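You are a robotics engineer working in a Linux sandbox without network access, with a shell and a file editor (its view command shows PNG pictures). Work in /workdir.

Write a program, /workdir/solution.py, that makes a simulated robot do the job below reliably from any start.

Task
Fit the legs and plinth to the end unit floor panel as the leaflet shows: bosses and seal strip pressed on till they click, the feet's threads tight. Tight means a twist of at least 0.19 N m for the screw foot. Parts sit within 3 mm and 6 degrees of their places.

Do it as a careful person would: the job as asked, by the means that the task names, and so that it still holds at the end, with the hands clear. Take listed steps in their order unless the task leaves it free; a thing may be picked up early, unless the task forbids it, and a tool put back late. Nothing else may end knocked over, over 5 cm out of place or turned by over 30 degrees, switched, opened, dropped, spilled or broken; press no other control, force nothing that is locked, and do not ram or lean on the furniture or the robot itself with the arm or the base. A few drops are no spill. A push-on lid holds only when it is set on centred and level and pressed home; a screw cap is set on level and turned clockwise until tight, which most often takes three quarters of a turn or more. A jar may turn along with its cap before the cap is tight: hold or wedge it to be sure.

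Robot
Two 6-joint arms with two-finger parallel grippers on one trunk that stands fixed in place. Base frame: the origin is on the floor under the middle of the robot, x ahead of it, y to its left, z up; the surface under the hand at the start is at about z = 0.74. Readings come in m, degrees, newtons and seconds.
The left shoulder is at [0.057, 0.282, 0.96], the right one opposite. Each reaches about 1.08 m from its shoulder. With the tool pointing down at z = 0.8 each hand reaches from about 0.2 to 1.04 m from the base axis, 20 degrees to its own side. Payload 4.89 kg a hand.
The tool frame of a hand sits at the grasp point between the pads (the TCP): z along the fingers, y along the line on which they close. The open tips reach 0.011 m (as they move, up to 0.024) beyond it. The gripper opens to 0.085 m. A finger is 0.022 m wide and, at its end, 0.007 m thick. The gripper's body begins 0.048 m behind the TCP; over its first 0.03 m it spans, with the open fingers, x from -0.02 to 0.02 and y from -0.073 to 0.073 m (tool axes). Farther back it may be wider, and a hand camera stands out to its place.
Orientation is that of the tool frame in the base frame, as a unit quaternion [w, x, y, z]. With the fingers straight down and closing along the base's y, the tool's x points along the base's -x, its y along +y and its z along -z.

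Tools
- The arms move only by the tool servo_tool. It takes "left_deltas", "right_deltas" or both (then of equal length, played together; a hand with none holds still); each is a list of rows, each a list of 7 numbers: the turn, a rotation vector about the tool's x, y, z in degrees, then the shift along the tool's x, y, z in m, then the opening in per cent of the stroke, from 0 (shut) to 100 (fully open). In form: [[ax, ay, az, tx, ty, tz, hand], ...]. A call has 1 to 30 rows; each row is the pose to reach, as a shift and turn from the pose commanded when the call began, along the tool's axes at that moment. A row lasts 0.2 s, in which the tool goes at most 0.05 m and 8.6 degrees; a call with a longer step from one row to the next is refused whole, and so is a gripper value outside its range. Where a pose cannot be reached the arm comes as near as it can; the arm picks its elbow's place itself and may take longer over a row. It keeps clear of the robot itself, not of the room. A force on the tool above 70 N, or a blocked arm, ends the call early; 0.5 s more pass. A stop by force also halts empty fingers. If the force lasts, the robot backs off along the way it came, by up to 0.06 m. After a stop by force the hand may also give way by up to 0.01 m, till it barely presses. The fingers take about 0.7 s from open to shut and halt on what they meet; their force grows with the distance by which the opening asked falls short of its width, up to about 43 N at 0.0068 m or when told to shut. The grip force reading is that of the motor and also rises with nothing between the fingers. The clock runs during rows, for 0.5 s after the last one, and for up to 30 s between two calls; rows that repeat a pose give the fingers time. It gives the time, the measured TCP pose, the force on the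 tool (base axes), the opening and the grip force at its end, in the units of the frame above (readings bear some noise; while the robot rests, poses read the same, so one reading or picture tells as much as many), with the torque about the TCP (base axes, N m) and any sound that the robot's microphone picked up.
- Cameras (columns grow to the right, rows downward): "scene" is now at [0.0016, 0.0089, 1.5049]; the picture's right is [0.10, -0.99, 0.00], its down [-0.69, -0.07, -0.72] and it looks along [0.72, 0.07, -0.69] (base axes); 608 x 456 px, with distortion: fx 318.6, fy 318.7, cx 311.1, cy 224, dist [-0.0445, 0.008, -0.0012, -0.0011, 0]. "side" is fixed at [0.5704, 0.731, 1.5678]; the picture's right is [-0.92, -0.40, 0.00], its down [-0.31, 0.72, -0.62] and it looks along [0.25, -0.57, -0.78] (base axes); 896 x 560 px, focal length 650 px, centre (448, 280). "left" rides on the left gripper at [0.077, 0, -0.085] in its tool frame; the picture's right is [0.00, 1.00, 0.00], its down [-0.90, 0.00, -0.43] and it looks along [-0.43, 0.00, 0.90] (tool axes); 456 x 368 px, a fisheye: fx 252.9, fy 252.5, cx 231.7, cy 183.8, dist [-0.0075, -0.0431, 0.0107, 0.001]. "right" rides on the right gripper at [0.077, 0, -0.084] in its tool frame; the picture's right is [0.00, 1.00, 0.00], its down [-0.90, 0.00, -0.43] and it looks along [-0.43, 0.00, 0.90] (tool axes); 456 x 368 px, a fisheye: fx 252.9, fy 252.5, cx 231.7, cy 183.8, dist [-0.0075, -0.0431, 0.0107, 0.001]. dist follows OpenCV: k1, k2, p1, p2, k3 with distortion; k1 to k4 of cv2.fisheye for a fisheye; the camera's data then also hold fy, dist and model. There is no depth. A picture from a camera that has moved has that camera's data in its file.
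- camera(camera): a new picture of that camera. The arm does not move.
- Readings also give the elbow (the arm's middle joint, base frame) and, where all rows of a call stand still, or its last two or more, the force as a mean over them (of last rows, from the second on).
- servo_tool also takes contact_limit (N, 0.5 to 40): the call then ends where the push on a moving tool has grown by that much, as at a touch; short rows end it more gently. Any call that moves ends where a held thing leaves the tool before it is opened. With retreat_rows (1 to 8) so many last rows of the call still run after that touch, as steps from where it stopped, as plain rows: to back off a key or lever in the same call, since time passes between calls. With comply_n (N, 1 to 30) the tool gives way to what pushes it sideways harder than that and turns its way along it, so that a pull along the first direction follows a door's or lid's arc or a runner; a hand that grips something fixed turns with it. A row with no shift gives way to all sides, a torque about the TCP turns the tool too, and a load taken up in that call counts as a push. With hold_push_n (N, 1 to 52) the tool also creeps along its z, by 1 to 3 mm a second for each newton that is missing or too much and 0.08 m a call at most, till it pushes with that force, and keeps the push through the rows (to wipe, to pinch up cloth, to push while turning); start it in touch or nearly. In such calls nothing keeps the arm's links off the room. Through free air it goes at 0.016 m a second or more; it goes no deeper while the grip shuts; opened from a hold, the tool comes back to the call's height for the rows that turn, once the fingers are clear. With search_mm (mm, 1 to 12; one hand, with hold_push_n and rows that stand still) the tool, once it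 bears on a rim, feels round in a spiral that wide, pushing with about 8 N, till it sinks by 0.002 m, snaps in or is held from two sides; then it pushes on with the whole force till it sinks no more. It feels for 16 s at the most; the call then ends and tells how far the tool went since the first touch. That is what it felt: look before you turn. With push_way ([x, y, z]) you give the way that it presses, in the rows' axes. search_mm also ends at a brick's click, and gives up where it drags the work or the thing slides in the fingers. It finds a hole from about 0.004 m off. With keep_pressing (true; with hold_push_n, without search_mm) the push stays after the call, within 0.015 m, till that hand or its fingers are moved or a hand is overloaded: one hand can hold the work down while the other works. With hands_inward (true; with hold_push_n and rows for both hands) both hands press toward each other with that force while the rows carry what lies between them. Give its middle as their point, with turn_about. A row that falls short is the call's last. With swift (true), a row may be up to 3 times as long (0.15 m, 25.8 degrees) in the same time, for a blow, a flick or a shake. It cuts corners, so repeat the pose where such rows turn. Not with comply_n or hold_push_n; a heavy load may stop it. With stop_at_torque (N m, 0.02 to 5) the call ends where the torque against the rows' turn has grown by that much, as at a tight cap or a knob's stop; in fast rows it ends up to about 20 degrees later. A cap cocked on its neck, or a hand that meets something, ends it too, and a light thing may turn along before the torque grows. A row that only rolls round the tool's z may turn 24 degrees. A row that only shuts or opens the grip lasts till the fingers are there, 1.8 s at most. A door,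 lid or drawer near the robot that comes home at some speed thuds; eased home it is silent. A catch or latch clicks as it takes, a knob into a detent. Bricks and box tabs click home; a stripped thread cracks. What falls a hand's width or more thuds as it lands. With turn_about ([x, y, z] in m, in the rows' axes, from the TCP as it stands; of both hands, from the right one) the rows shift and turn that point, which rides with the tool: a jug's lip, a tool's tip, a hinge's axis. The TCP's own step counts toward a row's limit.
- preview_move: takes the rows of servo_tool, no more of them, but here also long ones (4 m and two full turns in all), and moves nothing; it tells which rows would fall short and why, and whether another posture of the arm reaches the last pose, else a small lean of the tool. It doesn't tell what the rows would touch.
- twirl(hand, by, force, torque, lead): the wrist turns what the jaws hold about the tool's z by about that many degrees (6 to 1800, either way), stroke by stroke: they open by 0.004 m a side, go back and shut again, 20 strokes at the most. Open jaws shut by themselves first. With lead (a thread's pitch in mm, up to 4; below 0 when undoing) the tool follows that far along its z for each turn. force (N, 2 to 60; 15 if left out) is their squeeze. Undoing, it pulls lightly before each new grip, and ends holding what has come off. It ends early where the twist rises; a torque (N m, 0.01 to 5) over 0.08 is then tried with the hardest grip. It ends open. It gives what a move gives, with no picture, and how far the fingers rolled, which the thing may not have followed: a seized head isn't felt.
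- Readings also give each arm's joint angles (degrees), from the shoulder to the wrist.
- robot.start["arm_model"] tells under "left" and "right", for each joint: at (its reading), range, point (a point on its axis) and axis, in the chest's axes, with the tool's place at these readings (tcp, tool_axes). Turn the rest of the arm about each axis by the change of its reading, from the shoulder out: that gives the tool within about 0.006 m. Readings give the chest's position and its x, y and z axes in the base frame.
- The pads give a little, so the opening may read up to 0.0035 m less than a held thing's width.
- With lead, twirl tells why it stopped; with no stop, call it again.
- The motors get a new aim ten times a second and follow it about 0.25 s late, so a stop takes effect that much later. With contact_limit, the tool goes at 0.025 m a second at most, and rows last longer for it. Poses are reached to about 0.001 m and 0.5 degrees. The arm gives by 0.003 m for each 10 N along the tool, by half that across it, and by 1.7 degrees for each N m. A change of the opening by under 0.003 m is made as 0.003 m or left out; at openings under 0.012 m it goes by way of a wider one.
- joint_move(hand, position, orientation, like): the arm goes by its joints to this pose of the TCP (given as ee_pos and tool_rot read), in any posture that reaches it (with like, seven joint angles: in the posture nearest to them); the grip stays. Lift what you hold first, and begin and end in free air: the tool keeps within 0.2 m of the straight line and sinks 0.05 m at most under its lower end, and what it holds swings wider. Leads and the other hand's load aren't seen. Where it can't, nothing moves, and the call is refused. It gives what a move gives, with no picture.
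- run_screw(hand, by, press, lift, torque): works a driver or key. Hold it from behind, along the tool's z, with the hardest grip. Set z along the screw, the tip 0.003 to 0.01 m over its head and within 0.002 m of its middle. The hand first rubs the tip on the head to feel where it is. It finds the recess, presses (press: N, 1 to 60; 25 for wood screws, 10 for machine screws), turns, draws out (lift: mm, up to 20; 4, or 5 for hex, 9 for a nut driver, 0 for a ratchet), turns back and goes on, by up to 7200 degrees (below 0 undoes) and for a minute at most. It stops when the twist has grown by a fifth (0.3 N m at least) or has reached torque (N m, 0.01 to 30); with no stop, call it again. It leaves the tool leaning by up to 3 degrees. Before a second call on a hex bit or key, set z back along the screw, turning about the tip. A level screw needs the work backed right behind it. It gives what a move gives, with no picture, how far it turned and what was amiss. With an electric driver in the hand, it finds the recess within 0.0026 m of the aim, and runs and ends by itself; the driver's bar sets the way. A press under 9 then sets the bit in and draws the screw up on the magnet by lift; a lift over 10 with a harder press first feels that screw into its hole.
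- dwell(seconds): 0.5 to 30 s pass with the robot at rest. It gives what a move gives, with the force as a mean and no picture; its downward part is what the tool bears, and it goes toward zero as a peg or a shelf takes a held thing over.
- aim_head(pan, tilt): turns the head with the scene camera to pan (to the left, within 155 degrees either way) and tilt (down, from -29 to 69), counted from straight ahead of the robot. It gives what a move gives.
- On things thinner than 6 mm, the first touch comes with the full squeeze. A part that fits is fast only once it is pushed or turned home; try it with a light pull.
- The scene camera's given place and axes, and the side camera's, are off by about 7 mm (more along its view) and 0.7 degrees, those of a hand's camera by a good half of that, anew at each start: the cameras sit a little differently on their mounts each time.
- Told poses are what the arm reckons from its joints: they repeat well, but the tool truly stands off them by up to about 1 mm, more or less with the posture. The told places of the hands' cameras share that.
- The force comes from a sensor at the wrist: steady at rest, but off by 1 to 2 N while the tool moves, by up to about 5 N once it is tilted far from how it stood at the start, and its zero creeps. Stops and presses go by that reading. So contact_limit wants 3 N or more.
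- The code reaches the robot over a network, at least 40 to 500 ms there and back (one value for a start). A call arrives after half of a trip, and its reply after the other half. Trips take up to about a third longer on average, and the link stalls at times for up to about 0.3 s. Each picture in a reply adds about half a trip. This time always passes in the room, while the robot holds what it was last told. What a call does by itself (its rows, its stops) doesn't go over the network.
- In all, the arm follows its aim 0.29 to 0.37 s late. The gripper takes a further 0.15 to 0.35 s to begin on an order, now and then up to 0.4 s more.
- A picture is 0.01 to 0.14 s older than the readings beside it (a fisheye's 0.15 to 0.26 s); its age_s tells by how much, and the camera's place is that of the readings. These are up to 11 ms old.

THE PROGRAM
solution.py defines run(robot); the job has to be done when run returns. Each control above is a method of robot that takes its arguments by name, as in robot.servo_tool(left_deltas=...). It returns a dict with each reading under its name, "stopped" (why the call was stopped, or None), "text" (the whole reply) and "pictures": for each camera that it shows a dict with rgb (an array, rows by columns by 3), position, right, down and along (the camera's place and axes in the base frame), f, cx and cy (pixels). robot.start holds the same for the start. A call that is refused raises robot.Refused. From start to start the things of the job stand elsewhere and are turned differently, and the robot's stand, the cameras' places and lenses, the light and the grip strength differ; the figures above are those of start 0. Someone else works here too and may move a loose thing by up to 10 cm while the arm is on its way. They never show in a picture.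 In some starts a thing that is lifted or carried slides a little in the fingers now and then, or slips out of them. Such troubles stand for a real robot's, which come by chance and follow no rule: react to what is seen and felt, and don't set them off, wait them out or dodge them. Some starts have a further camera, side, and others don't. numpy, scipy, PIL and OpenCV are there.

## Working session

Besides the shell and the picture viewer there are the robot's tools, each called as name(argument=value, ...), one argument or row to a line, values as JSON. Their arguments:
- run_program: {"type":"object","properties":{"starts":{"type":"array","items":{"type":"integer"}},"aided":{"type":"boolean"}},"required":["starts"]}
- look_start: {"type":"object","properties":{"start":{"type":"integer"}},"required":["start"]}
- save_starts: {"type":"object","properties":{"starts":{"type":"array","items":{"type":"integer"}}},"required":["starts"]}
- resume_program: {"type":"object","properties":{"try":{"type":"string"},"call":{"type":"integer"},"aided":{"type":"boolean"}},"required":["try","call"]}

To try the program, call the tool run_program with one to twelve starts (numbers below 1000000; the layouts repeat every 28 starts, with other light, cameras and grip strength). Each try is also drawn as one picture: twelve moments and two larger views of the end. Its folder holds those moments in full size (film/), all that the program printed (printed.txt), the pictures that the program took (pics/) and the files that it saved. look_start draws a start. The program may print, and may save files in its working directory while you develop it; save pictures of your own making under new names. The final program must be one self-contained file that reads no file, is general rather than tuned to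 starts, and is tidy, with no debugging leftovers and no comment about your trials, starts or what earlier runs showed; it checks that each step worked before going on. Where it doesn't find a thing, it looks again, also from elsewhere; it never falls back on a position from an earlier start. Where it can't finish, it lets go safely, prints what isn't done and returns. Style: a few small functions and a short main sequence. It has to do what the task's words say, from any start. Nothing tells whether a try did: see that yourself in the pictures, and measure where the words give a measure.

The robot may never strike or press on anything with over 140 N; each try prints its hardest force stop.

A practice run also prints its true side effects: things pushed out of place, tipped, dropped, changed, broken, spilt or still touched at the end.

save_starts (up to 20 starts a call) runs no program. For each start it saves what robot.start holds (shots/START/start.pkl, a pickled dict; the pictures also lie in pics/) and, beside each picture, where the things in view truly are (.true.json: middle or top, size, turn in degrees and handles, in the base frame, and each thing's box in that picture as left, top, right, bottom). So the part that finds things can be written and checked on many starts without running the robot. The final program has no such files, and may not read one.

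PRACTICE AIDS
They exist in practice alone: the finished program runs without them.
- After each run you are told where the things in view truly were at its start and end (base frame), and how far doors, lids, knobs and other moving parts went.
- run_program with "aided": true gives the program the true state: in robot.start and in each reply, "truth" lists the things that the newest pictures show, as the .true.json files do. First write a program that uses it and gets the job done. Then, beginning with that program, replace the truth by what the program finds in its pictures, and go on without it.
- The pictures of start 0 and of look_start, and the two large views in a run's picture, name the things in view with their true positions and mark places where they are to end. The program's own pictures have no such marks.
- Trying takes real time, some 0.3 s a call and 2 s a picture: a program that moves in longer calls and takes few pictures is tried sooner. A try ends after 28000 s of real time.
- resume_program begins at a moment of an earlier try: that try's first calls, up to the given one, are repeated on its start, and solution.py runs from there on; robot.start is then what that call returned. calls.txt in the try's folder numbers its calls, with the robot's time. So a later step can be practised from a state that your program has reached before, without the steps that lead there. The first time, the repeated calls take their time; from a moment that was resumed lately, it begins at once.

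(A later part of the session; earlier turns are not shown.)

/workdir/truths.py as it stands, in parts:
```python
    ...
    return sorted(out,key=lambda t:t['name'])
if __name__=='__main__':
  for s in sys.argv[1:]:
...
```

View /workdir/v/all.png

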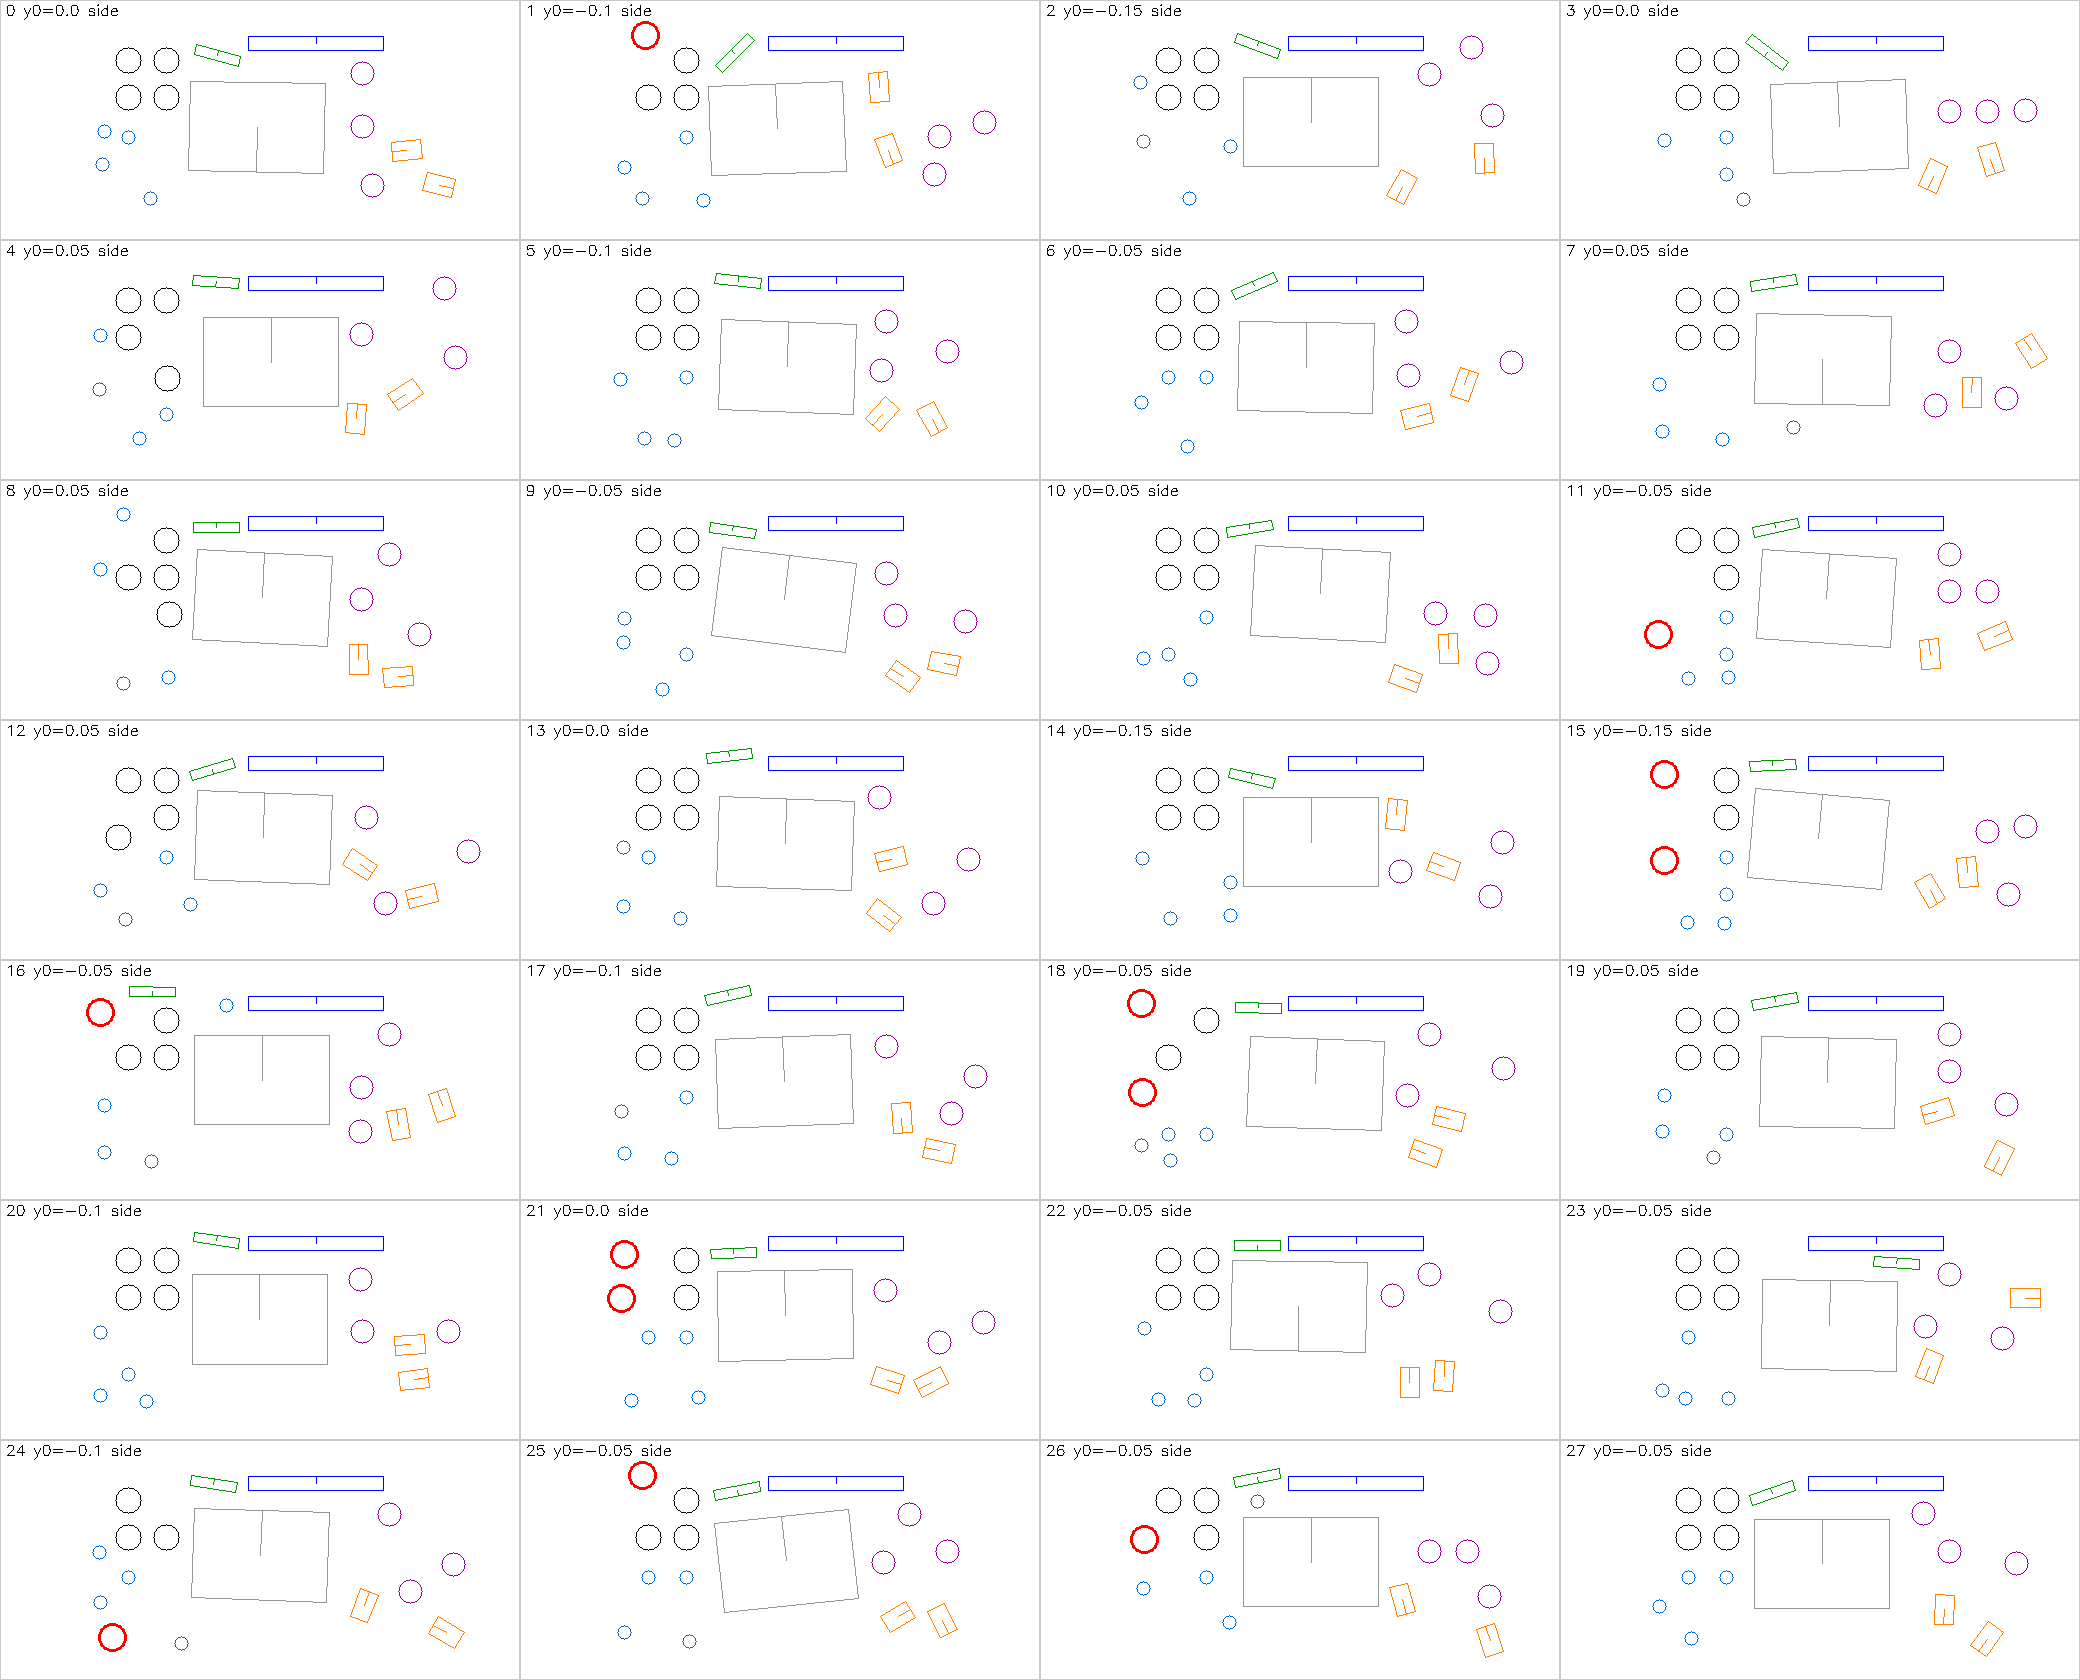

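```bash
cd /workdir; cat > dev.py <<'E'
import numpy as np, cv2, json
from scipy.spatial.transform import Rotation as Rot, Slerp
def quat2R(q): return Rot.from_quat([q[1],q[2],q[3],q[0]]).as_matrix()
def R2quat(R):
    q=Rot.from_matrix(R).as_quat(); return [float(q[3]),float(q[0]),float(q[1]),float(q[2])]
def rot(ax,deg): 
    ax=np.array(ax,float); return Rot.from_rotvec(ax/np.linalg.norm(ax)*np.radians(deg)).as_matrix()
DOWN=np.diag([-1.,1,-1])
def rays(p,uv):
    uv=np.array(uv,float).reshape(-1,1,2)
    K=np.array([[p['f'],0,p['cx']],[0,p.get('fy',p['f']),p['cy']],[0,0,1]])
    if p.get('model')=='fisheye': n=cv2.fisheye.undistortPoints(uv,K,np.array(p['dist'],float))
    else: n=cv2.undistortPoints(uv,K,np.array(p.get('dist',[0,0,0,0,0]),float))
    n=n.reshape(-1,2)
    d=n[:,:1]*np.array(p['right'])+n[:,1:]*np.array(p['down'])+np.array(p['along'])
    return d/np.linalg.norm(d,axis=1,keepdims=True)
def onz(p,uv,z):
    d=rays(p,uv); o=np.array(p['position'])
    return o+d*((z-o[2])/d[:,2])[:,None]
def project(p,X):
    X=np.array(X,float).reshape(-1,3)-np.array(p['position'])
    c=X@np.array([p['right'],p['down'],p['along']]).T
    if p.get('model')=='fisheye':
        r=np.hypot(c[:,0],c[:,1])+1e-12; th=np.arctan2(r,c[:,2]); k=p['dist']
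        t=th*(1+k[0]*th**2+k[1]*th**4+k[2]*th**6+k[3]*th**8)
        x,y=c[:,0]*t/r,c[:,1]*t/r
    else:
        a,b=c[:,0]/c[:,2],c[:,1]/c[:,2]; k=p.get('dist',[0]*5); r2=a*a+b*b
        s=1+k[0]*r2+k[1]*r2**2+k[4]*r2**3
        x=a*s+2*k[2]*a*b+k[3]*(r2+2*a*a); y=b*s+k[2]*(r2+2*b*b)+2*k[3]*a*b
    return np.c_[p['f']*x+p['cx'],p.get('fy',p['f'])*y+p['cy']]
def load(path):
    p=json.load(open(path.replace('.png','.json'))); p['rgb']=cv2.imread(path)[:,:,::-1].copy(); return p
def tri(obs):
    A=np.zeros((3,3)); b=np.zeros(3)
    for p,uv in obs:
        d=rays(p,[uv])[0]; M=np.eye(3)-np.outer(d,d); A+=M; b+=M@np.array(p['position'])
    return np.linalg.solve(A,b)
class Bot:
    def __init__(s,robot): s.r=robot; s.last=robot.start; s.open={'left':100,'right':100}
    def pose(s,h): return np.array(s.last[h+'_ee_pos']),quat2R(s.last[h+'_tool_rot'])
    def move(s,h,p,R=None,grip=None,step=0.045,**kw):
        p0,R0=s.pose(h); R=R0 if R is None else R
        if grip is not None: s.open[h]=grip
        rv=Rot.from_matrix(R0.T@R).as_rotvec(degrees=True); t=R0.T@(np.array(p)-p0)
        n=int(max(1,np.ceil(np.linalg.norm(rv)/8),np.ceil(np.linalg.norm(t)/step)))
        m=min(n,30)
        rows=[[*map(float,rv*i/n),*map(float,t*i/n),s.open[h]] for i in range(1,m+1)]
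        s.last=s.r.servo_tool(**{h+'_deltas':rows},**kw)
        if m<n and not s.last['stopped']: return s.move(h,p,R,step=step,**kw)
        if s.last['stopped']: print('STOP',s.last['stopped'])
        return s.last
    def view(s,h,cam,target,up=(1,0,0)):
        # put the hand camera at cam, looking at target; picture's down toward `up`
        a=np.array(target,float)-cam; a/=np.linalg.norm(a)
        d=np.array(up,float); d-=a*(a@d); d/=np.linalg.norm(d); r=np.cross(d,a)
        C=np.array([[0,1,0],[-0.9026,0,-0.4305],[-0.4305,0,0.9026]]).T
        R=np.c_[r,d,a]@C.T
        return s.move(h,np.array(cam)-R@np.array([0.077,0,-0.085]),R)
E
python3 -c "
from dev import *
p=load('shots/0/pics/000_side.png'); q=load('shots/0/pics/000_scene.png')
print(onz(p,[(213,417),(350,232)],0.74))
print(tri([(p,(252,71)),(q,(329,102))]))
print('other bench',onz(p,[(0,322),(530,559)],0.85))
"
python3 -c "
from PIL import Image
Image.open('/workdir/shots/0/pics/000_scene.png').crop((100,40,560,330)).resize((1380,870),Image.LANCZOS).save('/workdir/v/a.png')"
```

```text
[[1.03792131 0.48065953 0.74      ]
 [1.03378537 0.09533155 0.74      ]]
[1.18614278 0.06220446 1.00204409]
other bench [[1.32336502 0.51310605 0.85      ]
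 [0.57038373 0.51546593 0.85      ]]
```

View /workdir/v/a.png

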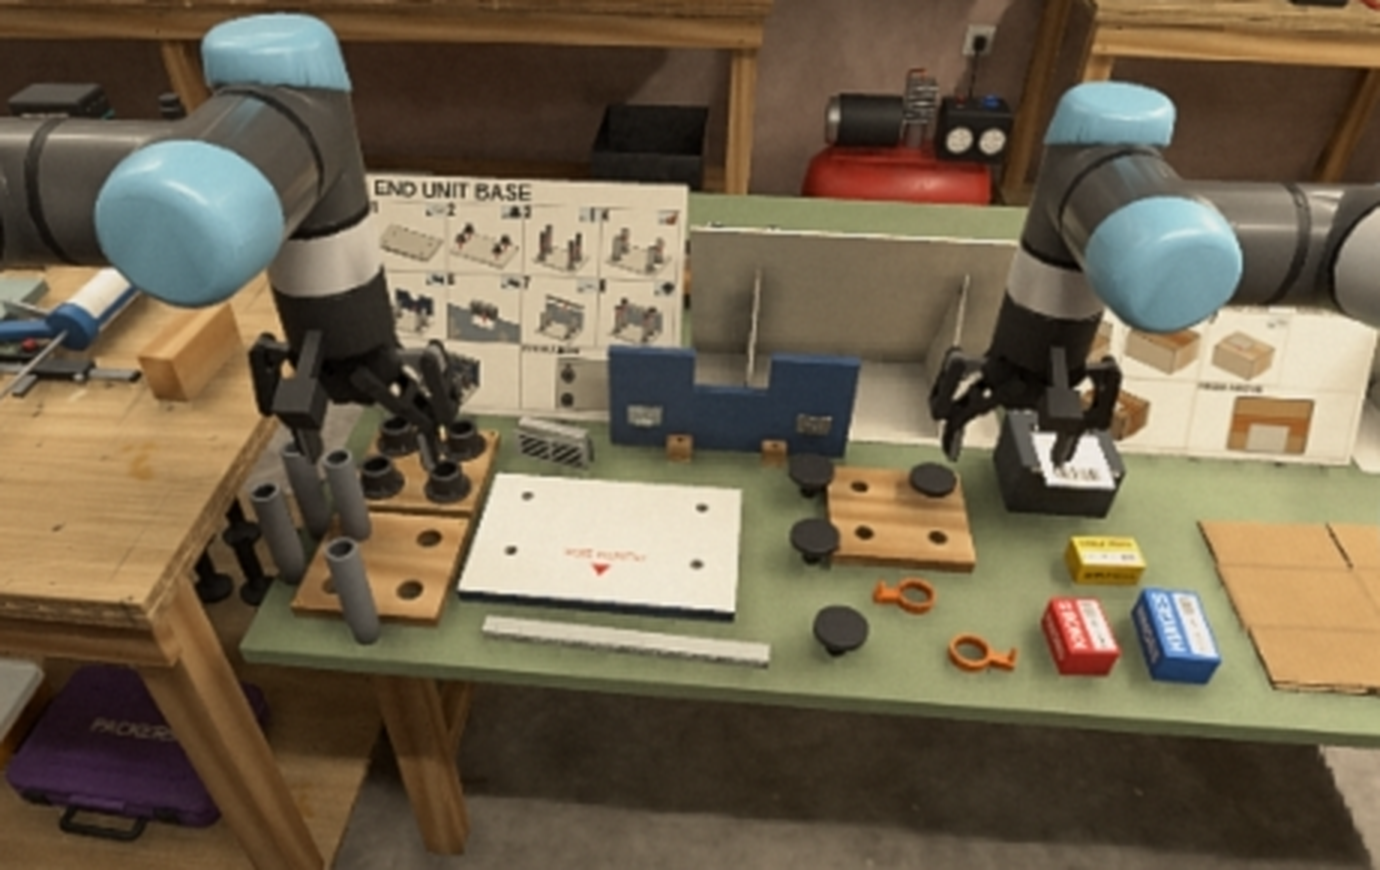

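```bash
cd /workdir; cat > ex1.py <<'E'
def run(robot):
    b=Bot(robot)
    n=np.array([-0.866,0,0.5]); u=np.array([0.5,0,0.866]); o=np.array([1.036,0,0.74])
    r=b.move('left',[0.7,0.3,1.05])
    print(r['text']); print(r.keys(), r['pictures'].keys())
    for s in (0.26,0.185,0.11):
        for y in (0.42,0.32,0.22,0.12):
            t=o+u*s+[0,y,0]
            nn=n if s>0.12 else np.array([-0.707,0,0.707])
            b.view('left',t+nn*0.165,t,up=(0.5,0,0.866))
            r=robot.camera(camera='left'); print(b.last['left_ee_pos'])
    print(r['text'])
    b.move('left',[0.8,0.3,1.05],DOWN)
    # board, grille, etc
    for cam,t in [((0.84,0.1,0.88),(0.975,0.1,0.84)),((0.86,0.1,0.95),(0.975,0.1,0.85)),((0.84,0.2,0.9),(0.96,0.22,0.8)),((0.9,0.22,0.92),(0.99,0.22,0.78)),((0.76,0.13,1.0),(0.83,0.13,0.76)),((0.63,0.2,0.9),(0.68,0.2,0.76))]:
        b.view('left',np.array(cam),t,up=(0.5,0,0.866)); robot.camera(camera='left'); print(b.last['left_ee_pos'])
    b.move('left',[0.6,0.3,1.05],DOWN)
    for cam,t in [((0.64,-0.27,0.875),(0.70,-0.27,0.75)),((0.62,-0.2,0.86),(0.76,-0.2,0.77)),((0.55,-0.126,0.82),(0.70,-0.126,0.78)),((0.56,-0.27,0.80),(0.70,-0.27,0.78))]:
        b.view('right',np.array(cam),t,up=(0.5,0,0.866)); robot.camera(camera='right'); print(b.last['right_ee_pos'])
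E
cat dev.py ex1.py > solution.py
```

```text
(no output)
```

run_program(
  starts=[0],
  aided=true,
)

```text
start 0: the program ran to its end; ended at 51 s after 47 calls; force stops 1, the hardest at 83 N; side effects: none; picture: runs/004_start0/film.png
truly, at the start (base frame, m): end unit floor panel middle [0.788, 0.131, 0.749], turned 89.0 degrees; leg tube middle [0.779, 0.47, 0.805], turned -12.0 degrees; leg tube middle [0.629, 0.367, 0.805], turned -127.0 degrees; leg tube middle [0.766, 0.417, 0.805], turned -90.0 degrees; leg tube middle [0.705, 0.475, 0.805], turned -56.0 degrees; plinth peg ring middle [0.66, -0.274, 0.755], turned 166.0 degrees; plinth peg ring middle [0.737, -0.202, 0.755], turned 5.0 degrees; notched plinth board middle [0.975, 0.0, 0.816], turned -90.0 degrees; plinth vent grille middle [0.948, 0.219, 0.765], turned -105.0 degrees; leg boss middle [0.854, 0.417, 0.768], turned -90.0 degrees; screw foot middle [0.791, -0.104, 0.761], turned 90.0 degrees; leg boss middle [0.854, 0.333, 0.768], turned -90.0 degrees; screw foot middle [0.658, -0.126, 0.761], turned 43.0 degrees; leg boss middle [0.936, 0.417, 0.768], turned -90.0 degrees; screw foot middle [0.908, -0.103, 0.761], turned -11.0 degrees; leg boss middle [0.936, 0.333, 0.768], turned -90.0 degrees
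truly, at the end (base frame, m): end unit floor panel middle [0.788, 0.131, 0.749], turned 89.0 degrees; leg tube middle [0.779, 0.47, 0.805], turned -12.0 degrees; leg tube middle [0.629, 0.367, 0.805], turned -127.0 degrees; leg tube middle [0.766, 0.417, 0.805], turned -90.0 degrees; leg tube middle [0.705, 0.475, 0.805], turned -56.0 degrees; plinth peg ring middle [0.66, -0.274, 0.755], turned 166.0 degrees; plinth peg ring middle [0.737, -0.202, 0.755], turned 5.0 degrees; notched plinth board middle [0.975, -0.006, 0.816], turned -90.0 degrees; plinth vent grille middle [0.948, 0.219, 0.765], turned -105.0 degrees; leg boss middle [0.854, 0.417, 0.768], turned -90.0 degrees; screw foot middle [0.791, -0.104, 0.761], turned 90.0 degrees; leg boss middle [0.854, 0.333, 0.768], turned -90.0 degrees; screw foot middle [0.658, -0.126, 0.761], turned 43.0 degrees; leg boss middle [0.936, 0.417, 0.768], turned -90.0 degrees; screw foot middle [0.908, -0.103, 0.761], turned -11.0 degrees; leg boss middle [0.936, 0.333, 0.768], turned -90.0 degrees
time_s: 1.7
left_ee_pos: [0.6999, 0.3, 1.05]
left_tool_rot: [-0.002, 0.0, 1.0, 0.0]
left_contact_force: [0.8, 0.9, 0.3]
left_torque: [-0.13, 0.08, -0.01]
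left_gripper_width: 0.0853
left_gripper_force: 0.1
left_joint angles: [-1.3, 20.8, 0.0, 78.7, 99.4, 90.0, -1.3]
left_elbow: [0.211, 0.4161, 1.357]
right_ee_pos: [0.6876, -0.2409, 0.9907]
right_tool_rot: [0.0, 0.0, 1.0, 0.0]
right_contact_force: [-0.8, -1.0, 0.8]
right_torque: [0.15, -0.11, -0.01]
right_gripper_width: 0.0853
right_gripper_force: 0.0
right_joint angles: [4.1, 22.9, 0.0, 84.8, 107.7, 90.0, 4.1]
right_elbow: [0.224, -0.4011, 1.3521]
left joints allow a turn about the tool's z of: [170.0, -170.0]
chest position: [0.0, -0.0001, 0.96]
chest axes: [[1.0, -0.0001, 0.0], [0.0001, 1.0, 0.0001], [0.0, -0.0001, 1.0]]
head pan, tilt: [5.8, 43.9]
dict_keys(['stopped', 'text', 'time_s', 'left_ee_pos', 'left_tool_rot', 'left_contact_force', 'left_torque', 'left_gripper_width', 'left_gripper_force', 'left_joint angles', 'left_elbow', 'right_ee_pos', 'right_tool_rot', 'right_contact_force', 'right_torque', 'right_gripper_width', 'right_gripper_force', 'right_joint angles', 'right_elbow', "left joints allow a turn about the tool's z of", 'chest position', 'chest axes', 'head pan, tilt', 'truth', 'pictures']) dict_keys([])
[1.058, 0.3993, 1.0265]
[1.0599, 0.3963, 1.0266]
[1.0615, 0.3873, 1.0259]
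[1.0629, 0.3777, 1.0252]
[1.0951, 0.4201, 0.9558]
[1.0954, 0.4089, 0.9554]
[1.0932, 0.3531, 0.955]
[1.0914, 0.3233, 0.9557]
[1.0872, 0.34, 0.9448]
[1.0852, 0.3386, 0.9426]
[1.0824, 0.3288, 0.9381]
[1.0802, 0.3183, 0.9365]
taken
[0.9527, 0.1, 0.8804]
[0.9652, 0.1002, 0.9015]
[0.9439, 0.2148, 0.8569]
STOP stopped in row 3 (left hand): the force on the tool passed its limit at 83 N (the readings are from after the stop); the commanded pose is now the measured one
[0.9977, 0.2165, 0.8467]
[0.8284, 0.1152, 0.9065]
[0.6977, 0.1994, 0.8082]
[0.7174, -0.27, 0.7907]
[0.7291, -0.1999, 0.8283]
[0.665, -0.1261, 0.8227]
[0.6736, -0.2703, 0.8172]
```

```bash
cd /workdir; ls runs/004_start0 runs/004_start0/pics | head -80; cat > mont.py <<'E'
import sys,cv2,numpy as np,glob
def mont(files,out,cols=3,scale=1.5,flip=True,crop=None):
    ims=[]
    for f in files:
        im=cv2.imread(f) if isinstance(f,str) else f
        if crop: im=im[crop[1]:crop[3],crop[0]:crop[2]]
        if flip: im=im[::-1,::-1]
        im=cv2.resize(np.ascontiguousarray(im),None,fx=scale,fy=scale,interpolation=cv2.INTER_CUBIC)
        if isinstance(f,str): cv2.putText(im,f.split('/')[-1][:-4],(5,18),0,0.6,(0,255,255),2)
        ims.append(im)
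    h=max(i.shape[0] for i in ims); w=max(i.shape[1] for i in ims)
    ims=[cv2.copyMakeBorder(i,0,h-i.shape[0],0,w-i.shape[1],0) for i in ims]
    while len(ims)%cols: ims.append(ims[0]*0)
    cv2.imwrite(out,np.vstack([np.hstack(ims[i:i+cols]) for i in range(0,len(ims),cols)]))
if __name__=='__main__':
    d=sys.argv[1]; fs=[]
    for n in sys.argv[4:]: fs+=sorted(glob.glob(f'{d}/pics/{int(n):03d}_*.png'))
    mont(fs,'v/a.png',int(sys.argv[2]),abs(float(sys.argv[3])),float(sys.argv[3])>0)
E
python3 mont.py runs/004_start0 2 2 1 5 8 12
```

```text
runs/004_start0:
calls.txt
film
film.png
pics
printed.txt
solution.py

runs/004_start0/pics:
000_left.json
000_left.png
000_right.json
000_right.png
000_scene.json
000_scene.png
000_side.json
000_side.png
003_left.json
003_left.png
006_left.json
006_left.png
008_left.json
008_left.png
010_left.json
010_left.png
013_left.json
013_left.png
015_left.json
015_left.png
017_left.json
017_left.png
020_left.json
020_left.png
022_left.json
022_left.png
024_left.json
024_left.png
026_left.json
026_left.png
029_left.json
029_left.png
033_left.json
033_left.png
035_left.json
035_left.png
037_left.json
037_left.png
040_left.json
040_left.png
042_left.json
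042_left.png
044_left.json
044_left.png
048_right.json
048_right.png
050_right.json
050_right.png
053_right.json
053_right.png
055_right.json
055_right.png
```

View /workdir/v/a.png

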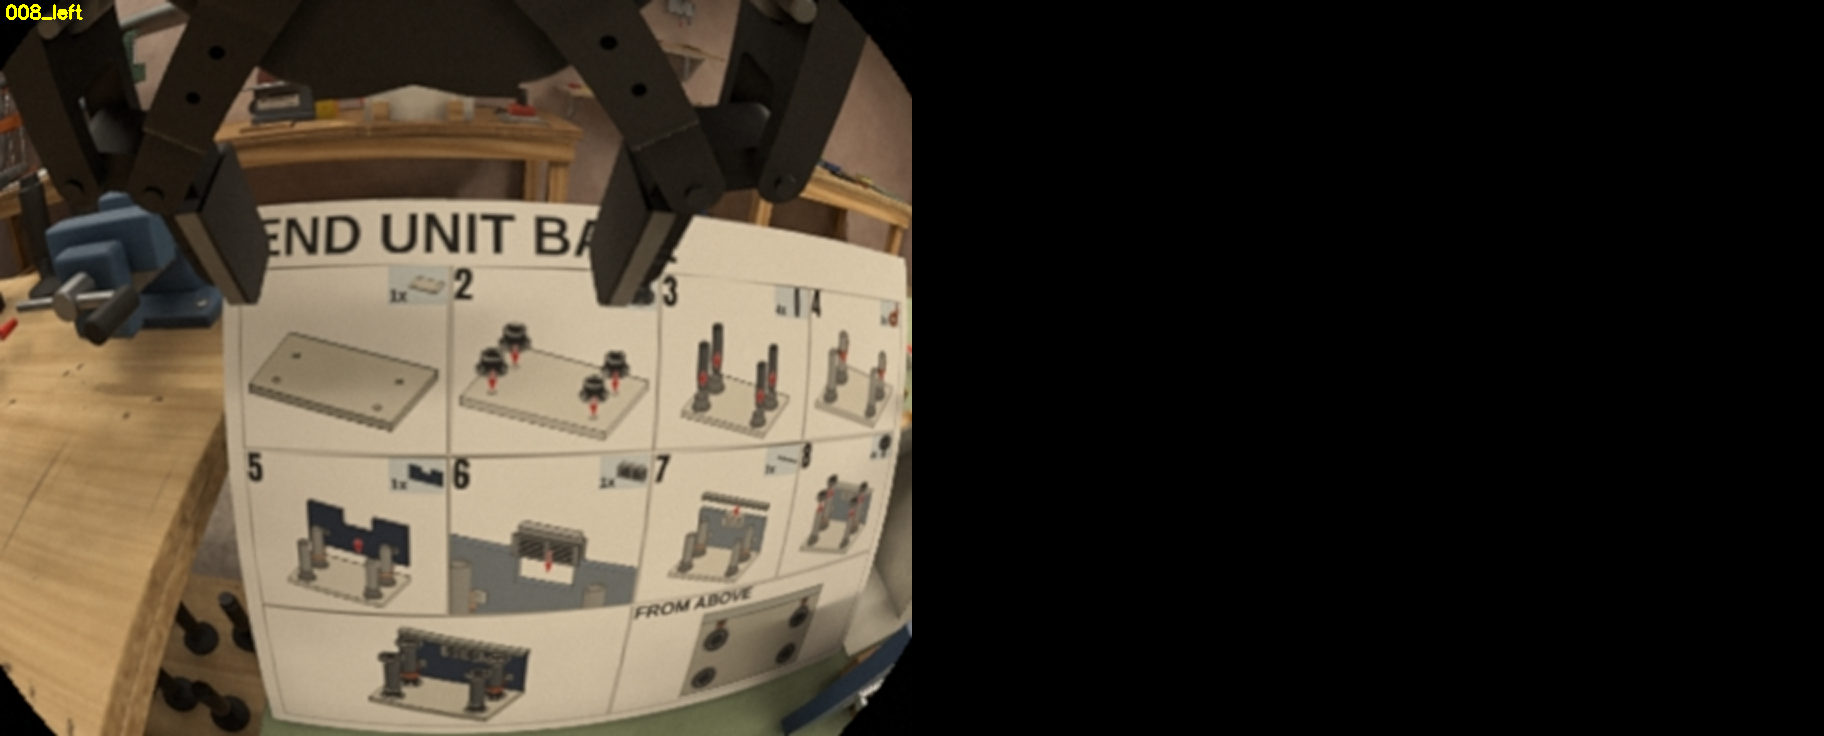

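```bash
cd /workdir; python3 mont.py runs/004_start0 2 2 17 29 33 35 37 40; cp v/a.png v/b.png;  python3 mont.py runs/004_start0 2 2 42 44 48 50 53 55
```

```text
(no output)
```

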